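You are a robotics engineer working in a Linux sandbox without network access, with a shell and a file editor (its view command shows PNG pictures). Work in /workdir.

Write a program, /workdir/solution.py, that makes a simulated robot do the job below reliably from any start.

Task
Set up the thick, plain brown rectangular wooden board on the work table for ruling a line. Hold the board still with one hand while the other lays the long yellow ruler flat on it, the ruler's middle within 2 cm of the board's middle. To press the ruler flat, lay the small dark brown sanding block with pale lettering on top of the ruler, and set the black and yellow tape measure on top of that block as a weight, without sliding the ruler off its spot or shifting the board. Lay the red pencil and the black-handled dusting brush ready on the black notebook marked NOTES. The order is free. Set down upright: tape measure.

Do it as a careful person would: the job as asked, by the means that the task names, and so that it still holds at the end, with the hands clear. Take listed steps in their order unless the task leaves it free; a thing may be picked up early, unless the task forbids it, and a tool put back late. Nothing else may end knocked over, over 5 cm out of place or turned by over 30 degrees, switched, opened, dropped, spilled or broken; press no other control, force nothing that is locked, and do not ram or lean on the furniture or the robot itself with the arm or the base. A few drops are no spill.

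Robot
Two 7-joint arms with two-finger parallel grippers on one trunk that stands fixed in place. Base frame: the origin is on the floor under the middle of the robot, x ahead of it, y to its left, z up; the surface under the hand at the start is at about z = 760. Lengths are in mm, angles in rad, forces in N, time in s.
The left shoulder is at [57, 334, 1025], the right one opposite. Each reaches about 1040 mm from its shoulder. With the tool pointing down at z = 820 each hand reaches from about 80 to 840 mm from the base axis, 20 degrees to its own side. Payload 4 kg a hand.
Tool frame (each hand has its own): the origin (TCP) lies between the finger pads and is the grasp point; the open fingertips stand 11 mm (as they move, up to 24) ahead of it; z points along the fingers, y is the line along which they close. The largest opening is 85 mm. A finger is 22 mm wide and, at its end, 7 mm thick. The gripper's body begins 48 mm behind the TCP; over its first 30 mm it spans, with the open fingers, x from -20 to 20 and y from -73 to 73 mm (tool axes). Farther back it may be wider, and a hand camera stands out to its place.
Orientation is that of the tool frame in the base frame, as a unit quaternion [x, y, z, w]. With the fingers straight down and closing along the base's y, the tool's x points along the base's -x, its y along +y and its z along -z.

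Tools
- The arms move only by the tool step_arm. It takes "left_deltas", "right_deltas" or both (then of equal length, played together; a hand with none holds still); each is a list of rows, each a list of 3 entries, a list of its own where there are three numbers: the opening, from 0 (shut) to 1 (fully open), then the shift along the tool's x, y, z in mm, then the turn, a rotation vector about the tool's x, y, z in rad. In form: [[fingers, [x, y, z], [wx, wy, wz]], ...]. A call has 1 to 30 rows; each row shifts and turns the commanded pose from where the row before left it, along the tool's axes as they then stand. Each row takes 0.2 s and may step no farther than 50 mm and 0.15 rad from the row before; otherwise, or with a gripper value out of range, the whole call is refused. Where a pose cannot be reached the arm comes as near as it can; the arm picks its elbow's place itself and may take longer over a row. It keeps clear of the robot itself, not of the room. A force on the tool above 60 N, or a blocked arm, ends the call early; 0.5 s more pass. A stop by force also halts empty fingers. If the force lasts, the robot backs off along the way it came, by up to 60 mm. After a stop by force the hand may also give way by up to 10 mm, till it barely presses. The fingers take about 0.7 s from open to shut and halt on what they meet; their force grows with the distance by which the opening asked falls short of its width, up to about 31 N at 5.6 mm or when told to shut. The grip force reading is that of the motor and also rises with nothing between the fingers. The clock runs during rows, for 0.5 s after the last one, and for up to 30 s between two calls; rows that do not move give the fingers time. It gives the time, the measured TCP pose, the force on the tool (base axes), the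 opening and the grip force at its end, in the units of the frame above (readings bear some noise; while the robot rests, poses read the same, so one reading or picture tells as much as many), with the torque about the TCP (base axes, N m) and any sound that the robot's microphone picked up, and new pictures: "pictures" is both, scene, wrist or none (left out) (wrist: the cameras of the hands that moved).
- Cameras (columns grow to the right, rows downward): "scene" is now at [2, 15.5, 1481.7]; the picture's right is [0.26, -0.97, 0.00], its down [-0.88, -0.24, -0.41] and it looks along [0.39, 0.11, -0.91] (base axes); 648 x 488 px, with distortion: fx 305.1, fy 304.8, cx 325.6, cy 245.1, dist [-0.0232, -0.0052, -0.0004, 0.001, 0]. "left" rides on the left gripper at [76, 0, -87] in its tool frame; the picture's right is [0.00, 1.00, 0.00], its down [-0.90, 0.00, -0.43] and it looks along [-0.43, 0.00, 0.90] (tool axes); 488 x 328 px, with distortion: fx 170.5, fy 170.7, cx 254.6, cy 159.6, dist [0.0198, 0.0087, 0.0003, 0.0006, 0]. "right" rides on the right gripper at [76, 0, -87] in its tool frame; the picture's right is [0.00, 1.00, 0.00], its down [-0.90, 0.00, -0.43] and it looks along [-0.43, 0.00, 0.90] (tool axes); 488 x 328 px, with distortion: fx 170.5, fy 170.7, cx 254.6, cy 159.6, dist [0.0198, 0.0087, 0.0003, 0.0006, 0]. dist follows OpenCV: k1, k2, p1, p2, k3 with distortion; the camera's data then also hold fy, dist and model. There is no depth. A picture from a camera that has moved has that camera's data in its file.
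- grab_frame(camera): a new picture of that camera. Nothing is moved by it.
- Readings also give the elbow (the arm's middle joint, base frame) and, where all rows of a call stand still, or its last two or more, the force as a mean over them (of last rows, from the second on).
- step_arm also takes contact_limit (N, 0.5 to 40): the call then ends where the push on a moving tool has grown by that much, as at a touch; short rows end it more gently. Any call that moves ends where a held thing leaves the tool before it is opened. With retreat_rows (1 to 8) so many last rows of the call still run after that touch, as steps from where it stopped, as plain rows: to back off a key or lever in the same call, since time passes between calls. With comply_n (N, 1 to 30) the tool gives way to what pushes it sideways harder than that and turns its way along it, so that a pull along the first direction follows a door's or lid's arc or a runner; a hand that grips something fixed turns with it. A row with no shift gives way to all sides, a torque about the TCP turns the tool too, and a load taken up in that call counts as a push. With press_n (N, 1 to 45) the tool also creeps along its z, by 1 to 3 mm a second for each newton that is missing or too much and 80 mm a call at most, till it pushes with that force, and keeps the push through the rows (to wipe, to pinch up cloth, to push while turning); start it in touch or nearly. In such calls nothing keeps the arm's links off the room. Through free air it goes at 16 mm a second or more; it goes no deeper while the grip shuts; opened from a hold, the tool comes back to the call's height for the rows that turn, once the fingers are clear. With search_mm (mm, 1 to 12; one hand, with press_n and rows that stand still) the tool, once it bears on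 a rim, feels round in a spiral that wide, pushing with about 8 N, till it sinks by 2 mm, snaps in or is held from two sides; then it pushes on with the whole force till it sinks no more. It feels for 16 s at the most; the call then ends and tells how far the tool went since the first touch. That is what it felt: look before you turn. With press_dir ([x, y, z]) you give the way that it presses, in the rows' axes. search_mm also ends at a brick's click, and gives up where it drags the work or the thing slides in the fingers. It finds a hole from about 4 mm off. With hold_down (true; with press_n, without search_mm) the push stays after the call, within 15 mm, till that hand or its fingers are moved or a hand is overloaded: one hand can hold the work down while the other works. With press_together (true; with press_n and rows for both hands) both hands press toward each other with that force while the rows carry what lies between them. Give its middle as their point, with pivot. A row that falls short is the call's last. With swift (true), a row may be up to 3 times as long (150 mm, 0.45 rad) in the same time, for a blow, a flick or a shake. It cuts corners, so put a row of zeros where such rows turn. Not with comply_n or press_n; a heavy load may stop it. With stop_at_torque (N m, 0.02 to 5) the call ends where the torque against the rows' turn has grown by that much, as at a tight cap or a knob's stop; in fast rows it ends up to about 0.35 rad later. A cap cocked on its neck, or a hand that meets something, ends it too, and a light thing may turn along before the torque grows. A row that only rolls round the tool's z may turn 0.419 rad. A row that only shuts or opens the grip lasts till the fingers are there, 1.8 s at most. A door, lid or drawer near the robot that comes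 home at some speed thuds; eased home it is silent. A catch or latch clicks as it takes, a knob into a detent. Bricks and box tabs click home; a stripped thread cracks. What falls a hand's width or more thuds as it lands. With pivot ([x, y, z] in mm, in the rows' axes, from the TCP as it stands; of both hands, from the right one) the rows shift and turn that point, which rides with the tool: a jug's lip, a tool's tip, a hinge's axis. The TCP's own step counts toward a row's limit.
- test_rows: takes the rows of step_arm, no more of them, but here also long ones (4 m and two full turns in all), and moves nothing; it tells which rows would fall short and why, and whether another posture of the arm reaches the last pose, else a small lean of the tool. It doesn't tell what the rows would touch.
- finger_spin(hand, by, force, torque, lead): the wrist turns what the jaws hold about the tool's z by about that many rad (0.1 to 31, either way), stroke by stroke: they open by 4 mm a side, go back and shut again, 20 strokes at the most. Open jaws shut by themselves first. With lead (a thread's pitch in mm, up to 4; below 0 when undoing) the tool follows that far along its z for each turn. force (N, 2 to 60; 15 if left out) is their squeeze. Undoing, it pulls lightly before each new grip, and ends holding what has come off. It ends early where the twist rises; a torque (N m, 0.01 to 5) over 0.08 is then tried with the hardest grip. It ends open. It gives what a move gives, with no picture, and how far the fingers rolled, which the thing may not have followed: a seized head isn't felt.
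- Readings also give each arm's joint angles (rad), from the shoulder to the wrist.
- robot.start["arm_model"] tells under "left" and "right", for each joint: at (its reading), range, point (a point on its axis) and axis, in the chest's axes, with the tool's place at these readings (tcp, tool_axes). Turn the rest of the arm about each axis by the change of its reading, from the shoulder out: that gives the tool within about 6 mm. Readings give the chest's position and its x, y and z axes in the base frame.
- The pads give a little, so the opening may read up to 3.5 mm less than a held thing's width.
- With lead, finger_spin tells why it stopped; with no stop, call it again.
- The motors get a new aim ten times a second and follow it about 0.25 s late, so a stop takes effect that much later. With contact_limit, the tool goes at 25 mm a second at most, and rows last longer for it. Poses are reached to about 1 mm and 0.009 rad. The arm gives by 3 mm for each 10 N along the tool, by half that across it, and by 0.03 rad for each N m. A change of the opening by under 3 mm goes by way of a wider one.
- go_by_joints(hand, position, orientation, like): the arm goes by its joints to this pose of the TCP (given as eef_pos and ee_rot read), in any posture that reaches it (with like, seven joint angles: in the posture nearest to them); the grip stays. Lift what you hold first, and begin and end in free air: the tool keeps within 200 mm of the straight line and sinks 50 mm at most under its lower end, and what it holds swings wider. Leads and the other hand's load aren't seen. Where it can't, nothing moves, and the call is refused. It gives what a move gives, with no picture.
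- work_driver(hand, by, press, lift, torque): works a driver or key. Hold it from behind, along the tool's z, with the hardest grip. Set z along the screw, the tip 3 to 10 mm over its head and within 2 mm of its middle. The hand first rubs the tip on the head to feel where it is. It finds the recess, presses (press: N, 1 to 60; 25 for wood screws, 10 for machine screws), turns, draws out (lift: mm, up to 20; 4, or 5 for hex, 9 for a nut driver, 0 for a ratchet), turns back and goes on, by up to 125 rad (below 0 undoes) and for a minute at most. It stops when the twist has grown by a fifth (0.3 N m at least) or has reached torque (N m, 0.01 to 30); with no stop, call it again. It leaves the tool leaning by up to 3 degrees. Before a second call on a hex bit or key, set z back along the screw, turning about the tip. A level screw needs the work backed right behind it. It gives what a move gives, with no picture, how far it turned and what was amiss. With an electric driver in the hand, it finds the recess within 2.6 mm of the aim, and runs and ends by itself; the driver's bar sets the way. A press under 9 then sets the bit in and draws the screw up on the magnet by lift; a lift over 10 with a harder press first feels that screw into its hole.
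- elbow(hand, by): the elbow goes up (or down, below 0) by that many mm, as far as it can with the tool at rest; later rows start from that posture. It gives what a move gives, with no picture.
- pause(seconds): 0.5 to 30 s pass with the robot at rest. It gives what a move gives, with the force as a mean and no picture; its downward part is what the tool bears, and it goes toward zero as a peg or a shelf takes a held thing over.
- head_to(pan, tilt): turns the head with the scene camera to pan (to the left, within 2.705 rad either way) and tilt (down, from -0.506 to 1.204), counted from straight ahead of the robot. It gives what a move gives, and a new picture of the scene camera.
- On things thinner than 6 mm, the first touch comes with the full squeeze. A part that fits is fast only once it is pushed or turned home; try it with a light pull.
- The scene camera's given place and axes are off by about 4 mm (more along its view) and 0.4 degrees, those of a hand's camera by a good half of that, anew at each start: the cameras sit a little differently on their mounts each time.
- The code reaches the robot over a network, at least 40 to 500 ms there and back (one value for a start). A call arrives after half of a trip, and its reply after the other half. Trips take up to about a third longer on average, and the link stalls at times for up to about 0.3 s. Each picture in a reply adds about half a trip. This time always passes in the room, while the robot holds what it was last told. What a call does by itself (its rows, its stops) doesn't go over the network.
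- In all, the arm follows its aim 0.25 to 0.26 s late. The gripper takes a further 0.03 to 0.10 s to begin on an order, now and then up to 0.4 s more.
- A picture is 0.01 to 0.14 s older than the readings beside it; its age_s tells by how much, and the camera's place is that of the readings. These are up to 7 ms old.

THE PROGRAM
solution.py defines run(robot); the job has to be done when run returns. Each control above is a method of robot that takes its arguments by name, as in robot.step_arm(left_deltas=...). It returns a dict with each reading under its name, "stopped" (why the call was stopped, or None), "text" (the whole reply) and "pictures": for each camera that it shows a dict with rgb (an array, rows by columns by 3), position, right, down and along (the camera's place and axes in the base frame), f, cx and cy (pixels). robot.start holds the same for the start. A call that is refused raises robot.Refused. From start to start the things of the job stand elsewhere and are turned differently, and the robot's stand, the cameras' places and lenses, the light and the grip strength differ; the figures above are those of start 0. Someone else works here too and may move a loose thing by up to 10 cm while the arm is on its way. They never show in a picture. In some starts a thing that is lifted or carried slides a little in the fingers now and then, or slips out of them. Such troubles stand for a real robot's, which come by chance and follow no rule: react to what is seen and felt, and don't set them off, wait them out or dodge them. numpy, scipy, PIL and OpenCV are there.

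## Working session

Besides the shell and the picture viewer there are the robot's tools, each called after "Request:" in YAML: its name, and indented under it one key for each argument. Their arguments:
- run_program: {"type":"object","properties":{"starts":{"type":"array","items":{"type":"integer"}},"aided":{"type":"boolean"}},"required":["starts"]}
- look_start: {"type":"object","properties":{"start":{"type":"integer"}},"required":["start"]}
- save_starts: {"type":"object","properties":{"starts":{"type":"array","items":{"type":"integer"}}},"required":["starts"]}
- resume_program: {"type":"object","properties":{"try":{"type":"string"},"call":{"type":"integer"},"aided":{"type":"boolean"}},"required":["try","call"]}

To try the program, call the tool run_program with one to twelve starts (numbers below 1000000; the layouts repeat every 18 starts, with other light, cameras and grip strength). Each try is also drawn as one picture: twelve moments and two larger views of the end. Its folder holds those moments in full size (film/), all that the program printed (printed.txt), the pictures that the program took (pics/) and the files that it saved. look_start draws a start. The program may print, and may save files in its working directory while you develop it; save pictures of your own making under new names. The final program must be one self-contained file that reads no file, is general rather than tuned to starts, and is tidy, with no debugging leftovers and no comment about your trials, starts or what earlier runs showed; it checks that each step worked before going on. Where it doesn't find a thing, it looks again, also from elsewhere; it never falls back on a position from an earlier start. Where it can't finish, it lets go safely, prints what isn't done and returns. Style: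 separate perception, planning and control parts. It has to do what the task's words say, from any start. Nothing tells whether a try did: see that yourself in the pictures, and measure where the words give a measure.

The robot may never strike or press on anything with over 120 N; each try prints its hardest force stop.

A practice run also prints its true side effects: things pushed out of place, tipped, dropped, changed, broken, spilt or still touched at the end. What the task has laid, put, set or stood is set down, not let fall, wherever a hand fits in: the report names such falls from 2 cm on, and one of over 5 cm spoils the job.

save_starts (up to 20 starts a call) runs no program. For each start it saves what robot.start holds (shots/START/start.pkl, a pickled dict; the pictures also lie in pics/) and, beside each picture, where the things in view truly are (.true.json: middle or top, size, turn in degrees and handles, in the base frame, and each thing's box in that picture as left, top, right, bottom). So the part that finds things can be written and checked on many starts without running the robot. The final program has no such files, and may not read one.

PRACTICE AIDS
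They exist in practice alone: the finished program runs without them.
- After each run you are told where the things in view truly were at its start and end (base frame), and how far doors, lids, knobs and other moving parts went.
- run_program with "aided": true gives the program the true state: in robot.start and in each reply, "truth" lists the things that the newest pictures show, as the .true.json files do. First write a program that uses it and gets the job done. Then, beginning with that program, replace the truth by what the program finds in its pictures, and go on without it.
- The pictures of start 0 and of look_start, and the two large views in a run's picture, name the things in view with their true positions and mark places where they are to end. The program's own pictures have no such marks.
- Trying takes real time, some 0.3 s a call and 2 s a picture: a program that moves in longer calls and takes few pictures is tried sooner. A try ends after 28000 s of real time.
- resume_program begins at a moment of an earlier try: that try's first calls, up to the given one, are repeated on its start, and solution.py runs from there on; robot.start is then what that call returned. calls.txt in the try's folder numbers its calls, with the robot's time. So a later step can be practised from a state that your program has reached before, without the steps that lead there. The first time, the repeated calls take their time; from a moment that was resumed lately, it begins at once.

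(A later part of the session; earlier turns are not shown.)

```bash
cd /workdir && cat src/p2_perception.py | head -420
```

```text
# ======================================================================================
# Perception: colours, models of how the things look, and the search for them in a picture
# ======================================================================================

LIGHT, GREEN, BLUE, HUE = range(4)      # a pixel's features
TAPE_HUB = np.array([-2.0, 0.0, 34.0])  # the middle of its discs, in the tape measure's frame
NEUTRAL = 0.4                           # the evidence of a probe that cannot be seen


def between(values, none_below, low, high, none_above):
    """1 from low to high, falling to 0 at the outer bounds."""
    return np.clip(np.minimum((values - none_below) / (low - none_below),
                              (none_above - values) / (none_above - high)), 0, 1)


def ramp(values, none, full):
    return np.clip((values - none) / (full - none), 0, 1)


def colour_features(rgb):
    """Log brightness and hue, both relative to the table's wood, and green and blue over red."""
    red, green, blue = cv2.split(cv2.GaussianBlur(rgb.astype(np.float32), (0, 0), 0.6) + 4)
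    light, hue = np.log(red + green + blue), (green - blue) / np.maximum(red - blue, 12)
    wood = (blue < 0.36 * red) & (red > 60) & (np.abs(hue - 0.32) < 0.1)
    usual = [np.median(f[wood]) for f in (light, hue)] if wood.mean() > 0.02 else (5.55, 0.32)
    return cv2.merge([light - usual[0], green / red, blue / red, hue - usual[1]])


def yellow(f):
    return ramp(f[..., HUE], 0.13, 0.24) * ramp(f[..., BLUE], 0.8, 0.68) * ramp(f[..., LIGHT], -1.1, -0.7)


def light_wood(f):
    return (between(f[..., HUE], 0, 0.04, 0.14, 0.24) * between(f[..., BLUE], 0.2, 0.28, 0.48, 0.62)
            * ramp(f[..., LIGHT], -0.5, -0.1))


def dark_wood(f):
    return (between(f[..., HUE], -0.12, -0.03, 0.2, 0.35) * between(f[..., BLUE], 0.28, 0.37, 0.6, 0.72)
            * between(f[..., LIGHT], -1.5, -1.0, 0.1, 0.5))


def grey(f):
    return between(f[..., BLUE], 0.42, 0.6, 1.15, 1.4) * between(f[..., LIGHT], -2.2, -1.6, 0.6, 1.1)


def black(f):
    return between(f[..., BLUE], 0.42, 0.6, 1.1, 1.4) * ramp(f[..., LIGHT], 0.35, 0.0)


def table_wood(f):
    """The table top, also where a sheen lies on it."""
    sheen = np.clip(f[..., LIGHT], 0, 0.6)
    return (ramp(f[..., BLUE] - 0.6 * sheen, 0.46, 0.36) * between(f[..., HUE] + 0.2 * sheen, -0.2, -0.12, 0.1, 0.2)
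            * ramp(f[..., LIGHT], -1.4, -0.9))


def pale(f):
    """Glare on the table, or a pale cloth spread on it."""
    return ramp(f[..., LIGHT], -0.05, 0.25) * between(f[..., BLUE], 0.25, 0.35, 1.12, 1.25) * (1 - yellow(f))


def open_ground(f):
    return np.maximum(table_wood(f), pale(f))


def contrast(a, b):
    """Whether two colours differ as they do across the edge of a thing."""
    step = (a - b)[..., :3] * np.float32([1.0, 3.0, 2.0])
    return ramp(np.sqrt(np.einsum("...i,...i", step, step)), 0.06, 0.36)


# A cue turns the features at a station's few probes into evidence from 0 to 1.

def patch(colour):
    """Probes of which one at least has this colour."""
    return lambda f: colour(f).max(-1)


def edge(colour):
    """A probe of this colour, and probes beyond the thing's outline that differ from it."""
    return lambda f: (0.3 + 0.7 * colour(f[..., 0, :])) * contrast(f[..., :1, :], f[..., 1:, :]).max(-1)


def plain(f):
    """Probes that are all alike."""
    return 1 - contrast(f[..., :1, :], f[..., 1:, :]).max(-1)


def red_line(f):
    """A probe that is redder than those at both its sides, on wood or on a grey ground."""
    middle, step = f[..., 0, :], (f[..., 1:, :] - f[..., :1, :]).min(-2)
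    on_wood = ramp(step[..., HUE], 0.02, 0.1) * ramp(middle[..., BLUE], 0.8, 0.6)
    return (np.maximum(on_wood, ramp(step[..., GREEN], 0.01, 0.1)) * ramp(middle[..., HUE], -0.02, -0.1)
            * ramp(middle[..., GREEN], 0.98, 0.85) * ramp(middle[..., LIGHT], -1.2, -0.8))


def dark_line(f):
    """Two probes beside a line and some on it, of which one is dark and darker than those two."""
    inner, outer = f[..., 2:, LIGHT].min(-1), f[..., :2, LIGHT].min(-1)
    return ramp(inner, 0.45, 0.05) * ramp(outer - inner, -0.15, 0.25) * grey(f[..., 2:, :]).max(-1).clip(0.3)


def lettering(f):
    """Two probes of which one is brighter than all the others."""
    return ramp(f[..., :2, LIGHT].max(-1) - f[..., 2:, LIGHT].max(-1), -0.02, 0.15)


def white_mark(f):
    """A whitish probe that is far brighter than the darkest of the others."""
    return (ramp(f[..., 0, LIGHT] - f[..., 1:, LIGHT].min(-1), 0.3, 0.8) * ramp(f[..., 0, BLUE], 0.5, 0.68)
            * ramp(f[..., 0, LIGHT], -0.2, 0.3))


@dataclass(frozen=True, eq=False)
class Part:
    """Stations on a thing that are judged together, each with its probes in the thing's frame."""
    cue: callable
    probes: np.ndarray          # stations x probes x 3
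    weight: float = 1.0
    normals: np.ndarray = None  # of stations that can face away from the camera

    def thinned(self):
        """The part with fewer stations, for a first sifting."""
        if self.normals is not None:
            return self
        return replace(self, probes=self.probes[::4])


def stations(xs, ys, z, *offsets):
    """Stations on a level grid, each with probes at these offsets (or one at the station)."""
    points = np.array(list(product(xs, ys, [z])), float)
    return points[:, None] + np.array(offsets or [(0, 0, 0)], float)


def slab_parts(thing, colour, slack):
    """A flat box of one colour: its middle, its whole top, and its four edges."""
    x, y, z = thing.length / 2, thing.width / 2, thing.height
    along, across = (np.linspace(-0.85, 0.85, int(np.clip(half / 12, 3, 9))) * half for half in (x, y))
    core = 0.6 * y * np.array([-1, 0, 1])
    parts = [Part(patch(colour), stations(core, core, z), 0.3),
             Part(patch(colour), stations(along, 0.7 * y * np.array([-1, 0, 1]), z), 1.5)]
    for sign in (-1, 1):
        step = sign * slack
        parts += [Part(edge(colour), stations(along, [sign * y], z, (0, -step, 0), (0, step, 0), (0, step, -z))),
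                  Part(edge(colour), stations([sign * x], across, z, (-step, 0, 0), (step, 0, 0), (step, 0, -z)),
                       min(1.0, 2 * y / x + 0.2))]
    return parts


def block_parts(slack):
    """A dark slab with two lines of lettering along its middle."""
    lines = stations(np.linspace(-27, 27, 7), [0], BLOCK.height, *[(0, y, 0) for y in (-7, 7, -22, 22)])
    return slab_parts(BLOCK, dark_wood, slack) + [Part(lettering, lines, 0.5)]


def notebook_parts(slack):
    """A grey slab that is plain but for a word across it, toward one of its ends."""
    word = stations([0], np.linspace(-20, 20, 7), NOTEBOOK.height, *[(x, 0, 0) for x in (-50, 50, -28, 28)])
    halves = [stations(np.linspace(-85, 85, 7), ys, NOTEBOOK.height, (0, 0, 0), (7, 0, 0), (0, 7, 0))
              for ys in ([-40, -58], [40, 58])]
    cover = replace(NOTEBOOK, width=NOTEBOOK.width - 5)     # without the spiral
    return slab_parts(cover, grey, slack) + [Part(lettering, word, 0.5)] + [Part(plain, half) for half in halves]


def pencil_parts(slack):
    """A red line between two pale ends, the ferrule and the bare point."""
    beside = [(0, 0, 0), (0, -5.5 - slack, 0), (0, 5.5 + slack, 0)]
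    line = [Part(red_line, stations(xs, [0], 5, *beside))
            for xs in (np.linspace(-18, 18, 5), np.linspace(-63, -27, 5), np.linspace(27, 63, 5))]
    beyond = Part(lambda f: 1 - red_line(f), stations([-103, -96, -74, 74, 96, 103], [0], 5, *beside), 0.7)
    ends = Part(lambda f: ramp(f[..., 0, GREEN] - f[..., 1, GREEN], 0.0, 0.2),
                np.array([[(x, 0, 5), (0.75 * x, 0, 5)] for x in (-76, -72, 72, 76)], float), 0.7)
    return line + [beyond, ends]


def brush_parts(slack):
    """A black, glossy barrel with a white band and, before the bristles, a pale collar."""
    def barrel(xs):
        out = 12 + slack
        return Part(dark_line, stations(xs, [0], 11, *[(0, y, 0) for y in (-out, out, -6, 0, 6)]))

    def mark(xs, ys, z, back):
        return Part(white_mark, stations(xs, ys, z, (0, 0, 0), (back, -5, -4), (back, 5, -4)))

    butt = Part(edge(black), stations([-78], [0], 11, (slack + 2, 0, 0), (-slack - 2, 0, 0)), 0.3)
    return [mark([5, 11], [-3, 3], 16, 22), barrel([22, 29, 36, 43, 48]), barrel([-70, -62, -54, -40, -25]),
            mark([56], [-6, 0, 6], 15, -16), butt]


def tape_parts(slack):
    """A round black case with a yellow button on its top and a yellow disc on each side."""
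    def around_hub(degrees, radius, across):
        angles, sides = np.array(list(product(np.radians(degrees), (-1, 1)))).T
        radial = np.column_stack([np.cos(angles), 0 * angles, np.sin(angles)])
        outward = np.outer(sides, [0, 1, 0])
        return (TAPE_HUB + radius * radial + across * outward)[:, None], radial, outward

    band, radial, _ = around_hub([-30, 0, 25, 100, 125, 150, 180, 210], 31, 7)
    discs, _, outward = around_hub([45, 135, 225, 315], 22, 16)
    rims, up, aside = around_hub([35, 60, 120, 145], 24, 15.5)
    top, out = [-18, -2, 12], 17 + slack
    sides = [Part(edge(black), stations(top, [0], 60, (0, 8 * sign, 0), (0, out * sign, 0), (0, out * sign, -52)), 0.7)
             for sign in (-1, 1)]
    ends = [Part(edge(black), stations([-2], [-8, 8], 44, (25 * sign, 0, 0), ((35 + slack) * sign, 0, 0),
                                       ((39 + slack) * sign, 0, -42)), 0.4) for sign in (-1, 1)]
    core = Part(patch(lambda f: np.maximum(black(f), yellow(f))), stations([-9, 0, 9], [-9, 0, 9], 34), 0.3)
    return [core, Part(patch(yellow), stations([13, 20], [-3, 3], 64), 1.5), Part(patch(black), band, 1.5, radial),
            Part(patch(yellow), discs, 1.5, outward), Part(patch(yellow), rims, 0.5, aside + 0.35 * up), *sides, *ends]


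@dataclass(frozen=True)
class Look:
    """How a thing is searched for. The first of its parts is a small one at its middle."""
    parts: callable             # of the slack allowed at its edges
    step: float                 # of the coarse search, in mm at the middle and at the ends
    period: float = np.pi       # the turn after which it looks the same


LOOKS = {
    BOARD: Look(partial(slab_parts, BOARD, light_wood), 8),
    NOTEBOOK: Look(notebook_parts, 8),
    RULER: Look(partial(slab_parts, RULER, yellow), 8),
    BLOCK: Look(block_parts, 6),
    TAPE: Look(tape_parts, 6, 2 * np.pi),
    PENCIL: Look(pencil_parts, 4),
    BRUSH: Look(brush_parts, 4, 2 * np.pi),
}


def merit(evidence):
    """A part's factor in a score; a part that does not match lowers it without wiping it out."""
    return 0.08 + 0.92 * evidence


@dataclass(frozen=True)
class Sighting:
    spot: Spot
    score: float                # from 0 to 1
    seen: float                 # the share of the thing's parts that were in view

    @property
    def fit(self):
        """The score of the parts that were in view."""
        return (self.score / merit(NEUTRAL) ** (1 - self.seen)) ** (1 / max(self.seen, 0.1))


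class View:
    """One picture as colour features, without lens distortion and without the robot itself."""

    def __init__(self, picture, body):
        rgb, self.position = picture["rgb"], np.asarray(picture["position"], float)
        lens = np.array([[picture["f"], 0, picture["cx"]],
                         [0, picture.get("fy", picture["f"]), picture["cy"]],
                         [0, 0, 1]])
        self.matrix = lens @ np.array([picture[axis] for axis in ("right", "down", "along")], float)
        self.size, self.focal_length = rgb.shape[1::-1], picture["f"]
        maps = cv2.initUndistortRectifyMap(lens, np.asarray(picture.get("dist", np.zeros(5)), float),
                                           None, lens, self.size, cv2.CV_32FC1)
        self.features = self.sample(colour_features(rgb), *maps)
        self.features[self.covered(body)] = np.nan

    @staticmethod
    def sample(image, columns, rows):
        return cv2.remap(image, columns.astype(np.float32), rows.astype(np.float32), cv2.INTER_LINEAR,
                         borderValue=(np.nan,) * 4)

    def covered(self, spheres):
        """The pixels whose rays meet one of the spheres."""
        columns, rows = np.meshgrid(*(np.arange(1.5, n, 4) for n in self.size))
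        rays = np.stack([columns, rows, np.ones_like(rows)], -1) @ np.linalg.inv(self.matrix).T
        centres = spheres[:, :3] - self.position
        tangents = (centres ** 2).sum(1) - spheres[:, 3] ** 2
        ahead = rays @ centres[tangents > 0].T / np.linalg.norm(rays, axis=-1, keepdims=True)
        hit = (ahead > np.sqrt(tangents[tangents > 0])).any(-1)
        return cv2.resize(hit.astype(np.float32), self.size) > 0.1

    def pixel_size(self, xy):
        return np.linalg.norm(self.position - [*xy, TABLE_Z]) / self.focal_length

    def project(self, points):
        pixels = (points - self.position) @ self.matrix.T
        return pixels[..., :2] / np.maximum(pixels[..., 2:], 1e-3)

    def hidden_by(self, spots, margin=3.0):
        """The pixels that show these things."""
        hidden = np.zeros(self.size[::-1], np.uint8)
        for spot in spots:
            corners = spot.corners(margin)
            if ((corners - self.position) @ self.matrix[2]).min() > 5:
                cv2.fillConvexPoly(hidden, cv2.convexHull(self.project(corners).round().astype(np.int32)), 1)
        return hidden > 0


class Finder:
    """Searches one view for one thing."""

    def __init__(self, view, thing, hiding=(), grounds=(open_ground,)):
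        self.view, self.thing, self.look = view, thing, LOOKS[thing]
        self.features = np.where(view.hidden_by(hiding)[..., None], np.float32(np.nan), view.features)
        wider = replace(thing, length=thing.length + 26, width=thing.width + 22)
        ring = Spot(wider, np.zeros(2), 0.0).outline(step=thing.length / 5)
        heights = (0, thing.height) if thing.height > 25 else (thing.height / 2,)
        probes = np.stack([np.column_stack([ring, np.full(len(ring), z)]) for z in heights], 1)
        self.around = Part(patch(lambda f: np.max([ground(f) for ground in grounds], 0)), probes, 2.0)

    def parts(self, slack, xy):
        """The thing's parts and its surroundings, with no less slack than a pixel covers there."""
        return self.look.parts(max(slack, 1.2 * self.view.pixel_size(xy))) + [self.around]

    def judge(self, poses, base, parts):
        """For each pose (x, y, yaw): how well the parts match, and the share of them in view."""
        chunks = [self.judge_few(poses[i:i + 8000], base, parts) for i in range(0, len(poses), 8000)]
        return np.concatenate(chunks, 1)

    def judge_few(self, poses, base, parts):
        turns = Rotation.from_rotvec(poses[:, 2:] * UP).as_matrix()
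        origins = np.column_stack([poses[:, :2], np.full(len(poses), base)]) - self.view.position
        matrices = (self.view.matrix @ np.dstack([turns, origins])).astype(np.float32)
        total, seen, weights = 0.0, 0.0, 0.0
        for part in parts:
            probes = part.probes.reshape(-1, 3)
            u, v, depth = np.moveaxis(matrices @ np.float32([*probes.T, np.ones(len(probes))]), 1, 0)
            depth = np.maximum(depth, 1e-3)
            features = self.view.sample(self.features, u / depth, v / depth)
            evidence = part.cue(features.reshape(len(poses), *part.probes.shape[:2], 4))
            counts = np.ones(evidence.shape)
            if part.normals is not None:
                eye = -np.einsum("nij,ni->nj", turns, origins)[:, None] - part.probes[:, 0]
                counts = ramp((eye * part.normals).sum(-1) / np.linalg.norm(eye, axis=-1), 0.1, 0.3) + 1e-6
            weight, count = part.weight * counts.max(1), counts.sum(1)
            total += weight * np.log(merit((np.nan_to_num(evidence, nan=NEUTRAL) * counts).sum(1) / count))
            seen += weight * (np.isfinite(evidence) * counts).sum(1) / count
            weights += weight
        return np.array([np.exp(total / weights), seen / weights])

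    def check(self, spot):
        """How well a spot matches, allowing for another camera's error."""
        score, seen = self.judge(np.array([[*spot.xy, spot.yaw]]), spot.base, self.parts(7.0, spot.xy))[:, 0]
        return Sighting(spot, score, seen)

    def refine(self, spot):
        """The best match near a spot."""
        pose, arm = np.array([*spot.xy, spot.yaw]), self.thing.length / 2
        grid = np.array(list(product(np.linspace(-1, 1, 7), repeat=3))) / [1, 1, arm]
        for span, slack in ((1.5 * self.look.step, 5.0), (6.0, 3.5), (4.0, 2.5), (3.0, 2.5)):
            poses = pose + span * grid @ Rotation.from_rotvec(-pose[2] * UP).as_matrix()
            scores, seen = self.judge(poses, spot.base, self.parts(slack, pose[:2]))
            shares = np.exp((scores - scores.max()) / 0.015)
            pose = shares @ poses / shares.sum()
        return Sighting(replace(spot, xy=pose[:2], yaw=pose[2]), scores.max(), seen[scores.argmax()])

    def search(self, centre, radius, base, allowed=None, count=4):
        """The best few matches with their middles in a circle, best first."""
        step, parts = self.look.step, self.parts(0.8 * self.look.step, centre)
        offsets = np.stack(np.meshgrid(*[np.arange(-radius, radius, step)] * 2), -1).reshape(-1, 2)
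        middles = centre + offsets[np.hypot(*offsets.T) < radius]
        middles = middles[allowed(middles)] if allowed else middles
        if not len(middles):
            return []

        def turned(number):
            yaws = np.arange(number) * self.look.period / number
            return np.column_stack([np.repeat(middles, number, 0), np.tile(yaws, len(middles))])

        if len(middles) > 4000:
            around = replace(self.around.thinned(), weight=parts[0].weight)
            scores, seen = self.judge(turned(6), base, [parts[0], around])
            middles = middles[np.argsort(-(scores * seen).reshape(-1, 6).max(1))[:4000]]
        poses = turned(int(self.look.period * self.thing.length / 2 / step))
        scores = self.judge(poses, base, [part.thinned() for part in parts])[0]
        poses = poses[np.argsort(-scores)[:5000]]
        scores, found = self.judge(poses, base, parts)[0], []
        for _ in range(count):
            best = poses[scores.argmax()]
            found.append(self.refine(Spot(self.thing, best[:2], best[2], base)))
            alike = np.abs(wrap(poses[:, 2] - best[2], self.look.period)) < 0.5
            scores[alike & (np.hypot(*(poses[:, :2] - best[:2]).T) < 25)] = 0
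        return sorted(found, key=lambda sighting: -sighting.score)


class Terrain:
    """The table's edges, and how high the other things on it can be at most, in cells."""
    CELL, CORNER, SHAPE = 8.0, np.array([-200.0, -1000.0]), (200, 275)
    TALLEST = 135.0             # of things that are not part of the job
    CLOTH = 60.0                # of what is pale or hidden, until a view shows bare wood there

    def __init__(self, view, spots):
        self.cells = self.CORNER + self.CELL * np.stack(np.indices(self.SHAPE), -1)
        wood = self.on_table_plane(view, table_wood(view.features) > 0.5)
        self.normals, self.offsets = self.edges(self.cells[wood], np.array([spot.xy for spot in spots]))
        self.on_table = self.depth(self.cells) > 14
        self.doubtful = self.on_table.copy()
        self.clear_up(view, spots)
        reddish = (view.features[..., GREEN] < 0.8) & (view.features[..., LIGHT] > -0.6)
        cluttered = (open_ground(view.features) < 0.5) & ~reddish & ~view.hidden_by(spots, 12)
        harmless = self.without_specks(~self.on_table_plane(view, cluttered) | ~self.on_table)
        self.solid, eye = np.zeros(self.SHAPE, np.float32), view.position - TABLE_Z * UP
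        for height in np.arange(0, self.TALLEST, 15):
            behind = eye[:2] + (self.cells - eye[:2]) * eye[2] / (eye[2] - height)
            self.solid[~harmless & ~harmless[self.index(behind)]] = height + 15
        beyond = self.cells @ self.normals.T - self.offsets
        own_side = self.offsets.argmin()
        self.solid[(beyond.max(-1) > 30) & (beyond[..., own_side] < 0)] = self.TALLEST

    @staticmethod
    def edges(wood, middles):
        """The normals and offsets of the rectangle around the things at which the wood ends most sharply."""
        marks = np.arange(-2000, 2000, 4.0)

        def edge_across(normal):
            slope = gaussian_filter1d(np.histogram(wood @ normal, marks)[0].astype(float), 2, order=1)
            slope[marks[1:] < (middles @ normal).max()] = np.inf
            return slope.min(), marks[slope.argmin()] + 2

        normals = direction(np.radians(np.arange(0, 90, 0.5)[:, None] + [0, 90, 180, 270]))
        found = np.array([[edge_across(normal) for normal in four] for four in normals])
        best = found[..., 0].sum(1).argmin()
```

```bash
cd /workdir && sed -n 420,560p src/p2_perception.py
```

```text
        best = found[..., 0].sum(1).argmin()
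        return normals[best], found[best, :, 1]

    def depth(self, xy):
        """How far inside the table's edges points lie."""
        return (self.offsets - xy @ self.normals.T).min(-1)

    def index(self, xy):
        cells = np.rint((xy - self.CORNER) / self.CELL).astype(int)
        return tuple(np.moveaxis(np.clip(cells, 0, np.array(self.SHAPE) - 1), -1, 0))

    def disc(self, radius):
        return cv2.getStructuringElement(cv2.MORPH_ELLIPSE, (2 * round(radius / self.CELL) + 1,) * 2)

    def on_table_plane(self, view, mask):
        pixels = view.project(np.dstack([self.cells, np.full(self.SHAPE, TABLE_Z)]))
        return view.sample(np.float32(mask), pixels[..., 0], pixels[..., 1]) > 0.5

    def without_specks(self, mask):
        closed = cv2.morphologyEx(np.uint8(mask), cv2.MORPH_CLOSE, self.disc(8))
        return cv2.morphologyEx(closed, cv2.MORPH_OPEN, self.disc(16)) > 0

    def clear_up(self, view, spots):
        """Removes the doubt where a view shows bare wood or the things of the job."""
        bare = self.on_table_plane(view, (table_wood(view.features) > 0.5) | view.hidden_by(spots, 12))
        self.doubtful &= ~self.without_specks(bare | ~self.doubtful)

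    def heights(self):
        return np.maximum(self.solid, np.float32(self.CLOTH) * self.doubtful)


TOP_COLOURS = {BOARD: light_wood, NOTEBOOK: grey, RULER: yellow, BLOCK: dark_wood}   # of what can bear things


class Scene:
    """Where the things of the job are believed to lie, kept up to date from views."""
    NEARBY = 150.0              # how far from its last spot a thing is looked for first

    def __init__(self):
        self.spots = {}
        self.refuted = []       # spots at which a close look did not show the thing
        self.terrain = None     # known after the first survey

    def others(self, thing):
        return [spot for other, spot in self.spots.items() if other is not thing]

    def riders(self, thing):
        """The things that lie on a thing or on each other above it, lowest first."""
        pile = [self.spots[thing]] if thing in self.spots else []
        for spot in sorted(self.others(thing), key=lambda spot: spot.base):
            if any(abs(spot.base - lower.top) < 1 and lower.level_distance(spot.outline(step=10)).min() < 0
                   for lower in pile):
                pile.append(spot)
        return [spot.thing for spot in pile[1:]]

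    def in_place(self, thing):
        """Whether a thing lies where the job wants it, with some room for the error of seeing."""
        spot, below = self.spots.get(thing), self.spots.get(GOES_ON[thing])
        if not spot or not below or abs(spot.base - below.top) > 1:
            return False
        along, across = np.abs(below.to_local(spot.xy))
        leeway = 4 * bool(self.riders(thing))
        if thing is RULER:
            return np.hypot(along, across) < 12 + leeway
        if thing is BLOCK:
            return along < 45 and across < 9 + leeway and self.in_place(RULER)
        if thing is TAPE:
            return along < 25 and across < 13 and self.in_place(BLOCK)
        return below.level_distance(spot.xy) < -18 and below.level_distance(spot.outline()).max() < 22

    def supports(self, thing):
        """The spots of the things on which a thing could lie."""
        riders = self.riders(thing)
        return [spot for spot in self.others(thing)
                if thing in GOES_ON and spot.thing in TOP_COLOURS and spot.thing not in riders]

    def level(self, thing, xy):
        """The height at which a thing would lie with its middle at these points."""
        level = np.full(np.shape(xy)[:-1], TABLE_Z)
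        for support in self.supports(thing):
            level = np.where(support.level_distance(xy) < 0, np.maximum(level, support.top), level)
        return level

    def has_room(self, thing, base, xy):
        """Whether a thing could lie at a height with its middle at these points."""
        room = self.level(thing, xy) == base
        if self.terrain:
            room &= self.terrain.depth(xy) > -15
        for other in self.others(thing):
            if other.thing not in TOP_COLOURS and other.base == base > TABLE_Z:
                room &= other.level_distance(xy) > thing.width / 2 - 12
        return room

    def finder(self, view, thing, base, held):
        """A finder for a thing at a height: higher things hide it, its supports lie around it."""
        supports = self.supports(thing)
        pile = [lower for lower, upper in product(supports, repeat=2)
                if abs(upper.top - base) < 1 and lower.top <= upper.top and lower.level_distance(upper.xy) < 0]
        hiding = [spot for spot in self.others(thing) if spot.top > base + thing.height]
        return Finder(view, thing, [*hiding, *held], [open_ground] + [TOP_COLOURS[spot.thing] for spot in pile])

    def sightings(self, view, thing, centre, radius, held=()):
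        """The places in a circle where a view may show a thing, on the table or on other things."""
        found = []
        for base in {TABLE_Z, *(support.top for support in self.supports(thing))}:
            finder = self.finder(view, thing, base, held)
            found += finder.search(centre, radius, base, partial(self.has_room, thing, base))
        return found

    def settle(self, spot):
        """Takes a spot as a thing's new one; what lies on the thing goes along."""
        old = self.spots.get(spot.thing)
        if old:
            spot = replace(spot, yaw=old.yaw + wrap(spot.yaw - old.yaw, LOOKS[spot.thing].period))
            for rider in self.riders(spot.thing):
                self.spots[rider] = self.spots[rider].carried(old, spot)
        self.spots[spot.thing] = spot

    def following(self, spot, base):
        """Where a spot is now that was chosen on a thing's earlier spot (or, with None, on the table)."""
        return spot.carried(base, self.spots[base.thing]) if base else spot

    def nearby(self, view, thing, held=()):
        """The best sighting of a thing near its last spot, which stands if a partial view agrees with it."""
        old = self.spots[thing]
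        same = self.finder(view, thing, old.base, held).check(old)
        best = max(self.sightings(view, thing, old.xy, self.NEARBY, held), default=same,
                   key=lambda sighting: sighting.score - sighting.spot.shift_from(old) / 5000)
        return same if same.seen < 0.78 and same.fit > min(best.fit, 1) - 0.06 else best

    def anywhere(self, view, thing):
        """The best sighting of a thing within the hands' reach; refuted spots count for less."""
        def worth(sighting):
            return sighting.score - 0.12 * sum(spot.thing is thing and spot.level_distance(sighting.spot.xy) < 25
                                               for spot in self.refuted)
        best = max(self.sightings(view, thing, np.array([450.0, 50.0]), 800), key=worth)
        return replace(best, score=worth(best))
```

```bash
cd /workdir && cat src/p3_planning.py
```

```text
# ======================================================================================
# Planning: grasps, places, the hold on the board, and paths
# ======================================================================================

COLUMN = Thing("arm's column", 110, 110, 400)
PAD_HALF_WIDTH = 11.0
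FAST, CAREFUL, SLOW = (46.0, 0.14), (26.0, 0.08), (15.0, 0.04)      # the most a row shifts and turns


@dataclass(frozen=True)
class Style:
    """How a thing may be gripped and carried."""
    width: float                # between the pads, when held
    opening: float              # on the way down
    tips: float                 # height of the fingertips above its underside
    pinch: float                # height at which the pads meet it
    offsets: tuple              # places along its length
    most_tilt: float
    round: bool = False         # may be gripped at any angle about its length
    clearance: float = 17.0     # under it while it is carried
    pace: tuple = CAREFUL


STYLES = {
    RULER: Style(34, 44, -2.0, 2, (0, -20, 20, -40, 40, -60, 60), 0.65, clearance=14, pace=SLOW),
    BLOCK: Style(60, 79, 0.8, 7, (0, -15, 15, -30, 30), 0.9, clearance=21),
    TAPE: Style(32, 58, 20, 34, (0,), 0.9, clearance=27),
    PENCIL: Style(8, 26, 0.4, 4, (0, -20, 20, -40, 40, -60, 60), 0.8),
    BRUSH: Style(20, 40, 2.0, 12, (0, -15, 15, -30, 30, -45, 45), 0.95, round=True),
}


@dataclass(frozen=True)
class Grasp:
    """How a hand holds a thing: its turn against the thing's length, its lean, its offset."""
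    hand: str
    thing: Thing
    turn: float
    tilt: float
    roll: float
    along: float

    def aim(self, spot):
        """The hand's aim while the held thing is at this spot."""
        style = STYLES[self.thing]
        aim = np.array([0, 0, 0, spot.yaw + self.turn, self.tilt, self.roll])
        x, _, z = tool_axes(aim).T
        aim[2] = spot.base + style.tips + self.tip_depth(style.width)
        ahead = (aim[2] - spot.base - style.pinch) / -z[2]
        ahead = min(ahead, tip_length(style.width) - 2)
        aside = (spot.base + style.pinch - aim[2] - ahead * z[2]) / x[2] if abs(x[2]) > 0.05 else 0
        pinch = ahead * z + np.clip(aside, -8, 8) * x
        aim[:2] = spot.to_base([self.along, 0]) - pinch[:2]
        return aim

    def resembles(self, other):
        return ((self.hand, self.thing, self.turn, self.along) == (other.hand, other.thing, other.turn, other.along)
                and abs(self.tilt - other.tilt) < 0.2)

    def tip_depth(self, opening):
        """How far the fingers' lowest corner is below the TCP at an opening."""
        x, y, z = np.abs(tool_axes([0, 0, 0, 0, self.tilt, self.roll])[2])
        return tip_length(opening) * z + PAD_HALF_WIDTH * x + (opening / 2 + 7) * y

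    def spot(self, aim):
        """Where the held thing is while the hand is at this aim."""
        at_origin = Spot(self.thing, np.zeros(2), aim[3] - self.turn, 0.0)
        shift = aim[:3] - self.aim(at_origin)[:3]
        return replace(at_origin, xy=shift[:2], base=shift[2])


@dataclass(frozen=True, eq=False)
class Transfer:
    """A way to take a thing elsewhere."""
    cost: float
    grasp: Grasp
    target: Spot
    hold: np.ndarray = None     # the aim at which the other hand presses on the board meanwhile


def fingertip_aims(points, height):
    """The aims at which the closed fingertips rest on points at a height, and the cost of their lean."""
    leans = [(0, 0)] + [pair for a in (-0.6, -0.45, -0.3, 0.3, 0.45, 0.6) for pair in ((a, 0), (0, a))]
    aims = np.array([[*xy, height, heading, *lean] for xy, heading, lean
                     in product(points, np.arange(12) * np.pi / 6, leans)])
    axes = tool_axes(aims)
    aims[:, :3] -= tip_length(0) * axes[:, :, 2]
    aims[:, 2] += PAD_HALF_WIDTH * np.abs(axes[:, 2, 0]) + 7 * np.abs(axes[:, 2, 1])
    return aims, np.abs(aims[:, 4]) + 1.5 * np.abs(aims[:, 5])


@dataclass(frozen=True, eq=False)
class Planner:
    """Chooses grasps and places by cost: little lean, far from limits, clear of other things."""
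    arms: dict
    spots: dict
    terrain: Terrain
    failed: list = field(default_factory=list)      # transfers that were blocked

    def obstacles(self, *leave_out):
        columns = [Spot(COLUMN, arm.shoulder[:2], 0.0) for arm in self.arms.values()]
        return columns + [spot for thing, spot in self.spots.items() if thing not in leave_out]

    def intrusion(self, hand, aims):
        """A cost for an arm coming near the other one at its rest."""
        other, wrist = self.arms[OTHER[hand]], hand_spheres(0)[-3:]
        gaps = sphere_gaps(self.arms[hand].spheres(aims, wrist), other.spheres(other.rest_aim(), wrist))
        return np.maximum(0, 40 - gaps) / 10

    def aim_costs(self, hand, aims, opening, obstacles):
        """The cost of each aim: the arm's strain, and its nearness to things and to the other arm."""
        aims = np.asarray(aims, float)
        costs = self.arms[hand].strain(aims)
        able = np.isfinite(costs)
        if able.any():
            spheres = hand_spheres(opening)
            centres = place_spheres(aims[able], spheres)[..., :3]
            gaps = np.min([spot.distance(centres) for spot in obstacles], 0) - spheres[:, 3]
            heights = centres[..., 2] - spheres[:, 3] - TABLE_Z
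            sunk = np.maximum(0, self.terrain.solid[self.terrain.index(centres[..., :2])] - heights)
            costs[able] += (np.maximum(0, 10 - gaps.min(1)) ** 2 / 25 + sunk[:, 12:].mean(1) / 30
                            + np.maximum(0, 28 - heights[:, 12:].min(1)) ** 2 / 100 + self.intrusion(hand, aims[able]))
        return costs

    def grasp_options(self, spot, hands):
        """The feasible grasps of a thing with their costs, cheapest first."""
        style, options = STYLES[spot.thing], []
        tilts = [t for t in np.arange(-12, 7) * 0.08 if abs(t) <= style.most_tilt]
        rolls = (0, -0.15, 0.15, -0.3, 0.3) if style.round else (0,)
        for hand in hands:
            grasps = [Grasp(hand, spot.thing, *values) for values in product((0, np.pi), tilts, rolls, style.offsets)]
            costs = self.aim_costs(hand, [g.aim(spot) for g in grasps], style.opening, self.obstacles(spot.thing))
            options += [(cost + 1.5 * abs(g.tilt) + 5 * abs(g.roll) + abs(g.along) / 30
                         + 0.4 * sum(g.resembles(other.grasp) for other in self.failed), g)
                        for cost, g in zip(costs, grasps) if np.isfinite(cost)]
        return sorted(options, key=lambda option: option[0])

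    def place_options(self, grasp, spot, targets):
        """The feasible ones of the (cost, spot) targets for a thing held at a spot, cheapest first."""
        if not targets:
            return []
        arm = self.arms[grasp.hand]
        below = [thing for thing, other in self.spots.items() if other.top <= targets[0][1].base + 1]
        aims = np.array([grasp.aim(target) for _, target in targets])
        costs = self.aim_costs(grasp.hand, aims, STYLES[grasp.thing].opening, self.obstacles(grasp.thing, *below))
        costs += np.abs(arm.unwound(aims)[:, 3] - arm.unwound(grasp.aim(spot))[3]) * grasp.thing.length / 700
        options = [(cost + extra, target) for cost, (extra, target) in zip(costs, targets) if np.isfinite(cost)]
        return sorted(options, key=lambda option: option[0])

    def transfers(self, thing, targets, hands=HANDS, count=8):
        """The best ways to take a thing to one of the targets, cheapest first."""
        spot, best = self.spots[thing], []
        for pick_cost, grasp in self.grasp_options(spot, hands):
            if len(best) >= count and pick_cost > best[count - 1].cost:
                break
            best += [Transfer(pick_cost + place_cost, grasp, target)
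                     for place_cost, target in self.place_options(grasp, spot, targets)[:2]]
            best.sort(key=lambda transfer: transfer.cost)
        return best[:count]

    def crowding(self, spot, room, more=()):
        """A cost for a thing lying nearer than room to others that stand higher than its base."""
        outline = np.vstack([spot.outline(step=10), spot.xy])
        gaps = [other.level_distance(outline).min() for other in [*self.obstacles(spot.thing), *more]
                if other.top > spot.base + 1]
        gap = min(gaps, default=np.inf)
        return 3 * max(0, 1 - gap / room) ** 2 + (50 if gap < 6 else 0)

    def targets(self, thing):
        """The spots at which the job would have a thing, with their costs."""
        below, targets = self.spots[GOES_ON[thing]], []
        for turn in np.arange(24) * np.pi / 12:
            spot, askew = Spot(thing, below.xy, below.yaw + turn, below.top), abs(wrap(turn, np.pi))
            if below.thing is not NOTEBOOK:
                targets.append((1.5 * askew + self.crowding(spot, 60), spot))
                continue
            for across in (-45, -27, 0, 27, 45):        # leaves room for a second thing
                beside = replace(spot, xy=spot.to_base([0, across]))
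                overhang = max(0, below.level_distance(beside.outline()).max() + 8)
                cost = overhang / 6 + askew / 2 + abs(abs(across) - 27) / 25 + self.crowding(beside, 35)
                targets.append((cost, beside))
        return targets

    def parking(self, thing, near, keep_clear=()):
        """Spots on the bare table where a thing is out of the way, with their costs."""
        targets, terrain = [], self.terrain
        free = (cv2.dilate(terrain.heights(), terrain.disc(30)) == 0) & (terrain.depth(terrain.cells) > 35)
        for *offset, yaw in product(*[np.arange(-480, 481, 40)] * 2, np.arange(8) * np.pi / 4):
            spot = Spot(thing, near + offset, yaw)
            if free[terrain.index(spot.outline(step=20))].all():
                targets.append((np.hypot(*offset) / 200 + 3 * self.crowding(spot, 90, keep_clear), spot))
        return sorted(targets, key=lambda target: target[0])[:150]

    def holds(self, hand, target):
        """The aims at which a hand can press on the board beside a ruler's target, with their costs."""
        board, arm = self.spots[BOARD], self.arms[hand]
        rulers = [self.spots[RULER], target]
        points = board.to_base(list(product((-80, -55, -28, 0, 28, 55, 80), (-43, -22, 0, 22, 43))))
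        points = points[(np.minimum(*(ruler.level_distance(points) for ruler in rulers)) > 20)
                        & (self.terrain.depth(points) > 20)]
        if not len(points):
            return [], []
        aims, costs = fingertip_aims(points, board.top)
        lifted = [replace(ruler, base=ruler.base + 35) for ruler in rulers]
        costs += self.aim_costs(hand, aims, 0, self.obstacles(BOARD, RULER) + lifted)
        wrists, coming = arm.shoulder + arm.to_wrist(aims), rulers[0].xy - board.xy
        costs += (np.maximum(0, 220 - wrists[:, 0]) / 100
                  + (aims[:, :2] - board.xy) @ coming / (np.linalg.norm(coming) + 50) / 150)
        for other in self.failed:
            if other.hold is not None and other.grasp.hand != hand:
                costs += 0.4 * (np.linalg.norm(arm.to_wrist(aims) - arm.to_wrist(other.hold), axis=1) < 60)
        return aims[costs < 5], costs[costs < 5]

    def with_hold(self, transfer):
        """The transfer, with the best aims at which the free hand can press on the board meanwhile."""
        grasp, arm, holder = transfer.grasp, self.arms[transfer.grasp.hand], self.arms[OTHER[transfer.grasp.hand]]
        aims, costs = self.holds(holder.hand, transfer.target)
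        if not len(aims):
            return []
        pick, place = (arm.unwound(grasp.aim(end)) for end in (self.spots[RULER], transfer.target))
        low = [shifted(aim, height * UP) for aim, height in product((pick, place), (0, 60))]
        high = [aim for goal in (arm.overlook(pick, self.spots[RULER]), arm.rest_aim())
                for aim in arm.route(arm.overlook(place, self.spots[BOARD]), goal)[:9:2]]
        laying = np.vstack([*arm.spheres(low, hand_spheres(STYLES[RULER].opening)[8:]),
                            *arm.spheres(high, hand_spheres(FULL_OPENING)[8:])])
        gaps = sphere_gaps(holder.spheres(aims, hand_spheres(0)[8:]), laying)
        costs += np.where(gaps > 20, np.maximum(0, 60 - gaps) ** 2 / 400, np.inf)
        return [replace(transfer, cost=transfer.cost + costs[i], hold=aims[i])
                for i in np.argsort(costs)[:2] if np.isfinite(costs[i])]

    def layings(self):
        """The ways to lay the ruler while the other hand holds the board, cheapest first."""
        transfers = [held for hand in HANDS for transfer in self.transfers(RULER, self.targets(RULER), [hand])
                     for held in self.with_hold(transfer)]
        return sorted(transfers, key=lambda transfer: transfer.cost)

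    def rehearse(self, transfer):
        """The cost of a transfer with that of the height of its way, and the spots that its thing passes."""
        grasp = transfer.grasp
        start = self.arms[grasp.hand].unwound(grasp.aim(self.spots[grasp.thing]))
        passed = [grasp.spot(aim) for aim in LowPath(self, grasp, start, transfer.target, transfer.hold).waypoints()]
        return transfer.cost + max(spot.base - TABLE_Z for spot in passed) / 20, passed[::6] + [transfer.target]

    def clearings(self, layings):
        """The ways to put the tall tape measure aside, if the ruler is much easier to lay without it."""
        without = replace(self, spots={thing: spot for thing, spot in self.spots.items() if thing is not TAPE})
        for easiest in without.layings()[:1]:
            cost, passed = without.rehearse(easiest)
            if not layings or self.rehearse(layings[0])[0] > cost + 1:
                block = self.spots[BLOCK]
                passed += [replace(block, xy=xy) for xy in np.linspace(block.xy, easiest.target.xy, 10)]
                return self.transfers(TAPE, self.parking(TAPE, self.spots[TAPE].xy, passed))
        return []

    def plans(self, thing, to_its_place):
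        """The transfers that get a thing on toward its place, best first, and then those that put it aside."""
        if to_its_place and thing is RULER:
            layings = self.layings()
            yield from self.clearings(layings) + layings
        elif to_its_place:
            yield from self.transfers(thing, self.targets(thing))
        yield from self.transfers(thing, self.parking(thing, self.spots[foundation(thing)].xy))

    def drag(self, thing):
        """The hand, aim and shift with which closed fingertips best draw a thing away from its neighbours."""
        spot = self.spots[thing]

        def crowding_after(shift):
            outline = spot.outline(step=10) + shift
            gaps = np.min([other.level_distance(outline) for other in self.obstacles(thing)], 0)
            gaps = np.where(self.terrain.solid[self.terrain.index(outline)] > 0, 0, gaps)
            return (np.maximum(0, 60 - np.minimum(gaps, 40 + self.terrain.depth(outline))) ** 2).mean()

        shift = np.append(min(45 * direction(np.arange(24) * np.pi / 12), key=crowding_after), 0)
        aims, leans = fingertip_aims(spot.to_base([(along, 0) for along in STYLES[thing].offsets]), spot.top)
        costs = {hand: leans + sum(self.aim_costs(hand, aims + [*part * shift, 0, 0, 0], 0, self.obstacles(thing))
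                                   for part in (0, 1)) for hand in HANDS}
        hand = min(HANDS, key=lambda hand: costs[hand].min())
        return hand, aims[costs[hand].argmin()], shift

    def ways(self, transfer):
        """The main aims through which a transfer takes each hand that has a part in it."""
        hand, spot = transfer.grasp.hand, self.spots[transfer.grasp.thing]
        arm, other = self.arms[hand], self.arms[OTHER[hand]]
        pick, place = (arm.unwound(transfer.grasp.aim(end)) for end in (spot, transfer.target))
        ways = {hand: [arm.overlook(pick, spot), pick, *arm.route(pick, place)]}
        if transfer.hold is not None:
            hold = other.unwound(transfer.hold)
            ways[other.hand] = [other.plumb_overlook(hold[3], self.spots[BOARD]), shifted(hold, 40 * UP), hold]
        return ways

    def viewpoints(self, spot, present):
        """The (hand, aim) from which a hand's camera sees a spot, easiest first from the present aims."""
        options = []
        for (hand, arm), turn, tilt in product(self.arms.items(), np.arange(4) * np.pi / 2, (0, -0.3, -0.6)):
            aim = arm.unwound([*spot.xy, spot.base + 24, spot.yaw + turn, tilt, 0])
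            overlook = arm.overlook(aim, spot)
            astray = np.linalg.norm(np.cross(overlook[:3] - aim[:3], tool_axes(aim)[:, 2]))
            way = np.linalg.norm((overlook - present[hand])[:4] * [1, 1, 1, 150])
            twist = max(0, abs(arm.twist(overlook)) - 2)
            cost = astray / 60 + abs(tilt) + way / 800 + 5 * twist + self.intrusion(hand, overlook)
            options.append((cost, hand, overlook))
        return [option[1:] for option in sorted(options, key=lambda option: option[0])[:6]]


class LowPath:
    """Finds a way for a held thing that stays just above the table, so that a slip does no harm."""
    GRID, TURN_STEP, ROOM = 20.0, 0.2, 260.0    # of the search, and how far it looks to the sides
    MARGIN, WIDE_MARGIN = 10.0, 34.0            # that must be kept, and that is kept if possible

    def __init__(self, planner, grasp, start, target, hold=None):
        self.arm, self.terrain, self.style = planner.arms[grasp.hand], planner.terrain, STYLES[grasp.thing]
        self.start, self.goal = np.array(start), self.arm.unwound(grasp.aim(target))
        self.holder = None if hold is None else planner.arms[OTHER[grasp.hand]].spheres(hold, hand_spheres(0))
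        self.lever = max(grasp.thing.length / 2, 80)
        self.lowest = self.goal[2] - target.base + TABLE_Z + self.style.clearance
        outline = np.vstack([target.xy, target.outline(step=20)])
        underside = np.column_stack([outline, np.full(len(outline), target.base)]) - self.goal[:3]
        self.probes = np.vstack([np.column_stack([underside @ tool_axes(self.goal), np.zeros(len(outline))]),
                                 hand_spheres(self.style.width)])       # the first is the thing's middle
        heights = self.terrain.heights()
        for aim in (self.start, self.goal):
            self.clear_around(heights, aim)
        for spot in planner.obstacles(grasp.thing):
            covered = spot.level_distance(self.terrain.cells) < self.terrain.CELL / 2
            heights[covered] = np.maximum(heights[covered], spot.top - TABLE_Z)
        self.reaches = np.ceil(self.probes[:, 3] / self.terrain.CELL).astype(int)
        self.maps = {margin: np.array([cv2.dilate(heights, self.terrain.disc(reach * self.terrain.CELL + margin))
                                       for reach in range(self.reaches.max() + 1)])
                     for margin in (self.MARGIN, self.WIDE_MARGIN)}

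    def clear_around(self, heights, aim):
        """Caps the terrain's bounds where the hand and its thing are known to fit."""
        for *xy, z, radius in place_spheres(aim, self.probes):
            under = np.linalg.norm(self.terrain.cells - xy, axis=-1) < radius + self.MARGIN + 18
            heights[under] = np.minimum(heights[under], max(0, z - radius - TABLE_Z))

    def aims_at(self, states, margin):
        """The lowest aims at states (x, y, heading) at which all is clear by a margin."""
        aims = np.tile(self.goal, (len(states), 1))
        aims[:, [0, 1, 3]], aims[:, 2] = states, 0
        centres = place_spheres(aims, self.probes)
        ground = self.maps[margin][(self.reaches, *self.terrain.index(centres[..., :2]))]
        aims[:, 2] = TABLE_Z + self.style.clearance + (ground + self.probes[:, 3] - centres[..., 2]).max(1)
        return aims

    def costs(self, states):
        """For each state the cost of a millimetre of way, and the hand's height."""
        aims, wide = (self.aims_at(states, margin) for margin in (self.MARGIN, self.WIDE_MARGIN))
        spheres = self.arm.spheres(aims, self.probes)
        inside = self.terrain.depth(spheres[:, 0, :2])
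        costs = (1 + np.maximum(0, aims[:, 2] - self.lowest) / 14 + (wide[:, 2] - aims[:, 2]) / 50
                 + np.clip(75 - inside, 0, None) ** 2 / 500 + np.minimum(2 * self.arm.strain(aims), 500))
        if self.holder is not None:
            costs += np.maximum(0, 30 - sphere_gaps(spheres, self.holder)) ** 2 / 30
        return costs, aims[:, 2]

    def cheapest_states(self):
        """The cheapest way through a grid of states, from the start to the goal."""
        start, goal = self.start[[0, 1, 3]], self.goal[[0, 1, 3]]
        axes = [start[i] + self.GRID * np.arange((min(0, goal[i] - start[i]) - self.ROOM) // self.GRID,
                                                 (max(0, goal[i] - start[i]) + self.ROOM) // self.GRID) for i in (0, 1)]
        axes.append(np.linspace(start[2], goal[2], int(abs(goal[2] - start[2]) / self.TURN_STEP) + 2))
        states = np.stack(np.meshgrid(*axes, indexing="ij"), -1)
        numbers, states = np.arange(states.size // 3).reshape(states.shape[:3]), states.reshape(-1, 3)
        costs, heights = np.concatenate([self.costs(states[i:i + 1500]) for i in range(0, len(states), 1500)], 1)
        pairs = []
        for step in product((-1, 0, 1), (-1, 0, 1), (0, 1)):
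            here, there = ([slice(max(0, sign * s), n + min(0, sign * s)) for s, n in zip(step, numbers.shape)]
                           for sign in (-1, 1))
            pairs.append([numbers[tuple(here)].ravel(), numbers[tuple(there)].ravel()])
        a, b = np.concatenate(pairs, 1)
        scale = np.array([1, 1, self.lever])
        weights = (np.linalg.norm((states[a] - states[b]) * scale, axis=1) * (costs[a] + costs[b]) / 2
                   + np.abs(heights[a] - heights[b]) + 1e-3)
        first, last = (np.linalg.norm((states - end) * scale, axis=1).argmin() for end in (start, goal))
        _, before = dijkstra(csr_matrix((weights, (a, b))), indices=first, return_predecessors=True)
        way = [last]
        while before[way[-1]] >= 0:
            way.append(before[way[-1]])
        return np.vstack([start, states[way[-2:0:-1]], goal])

    def waypoints(self):
        """Aims straight up from the start, smoothly across, and down to just above the goal."""
        states = self.cheapest_states()
        marks = np.append(0, np.cumsum(np.linalg.norm(np.diff(states, axis=0) * [1, 1, self.lever], axis=1) + 1e-6))
        at = np.linspace(0, marks[-1], int(marks[-1] / 5) + 2)
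        states = np.column_stack([np.interp(at, marks, column) for column in states.T])
        states = gaussian_filter1d(np.pad(states, ((12, 12), (0, 0)), "reflect", reflect_type="odd"), 3, axis=0)[12:-12]
        aims = self.aims_at(states, self.MARGIN)
        aims[:, 2] = (aims[:, 2] - 0.7 * np.maximum(0, np.abs(at[:, None] - at) - 8)).max(1)
        return [*aims, shifted(self.goal, self.style.clearance * UP)]
```

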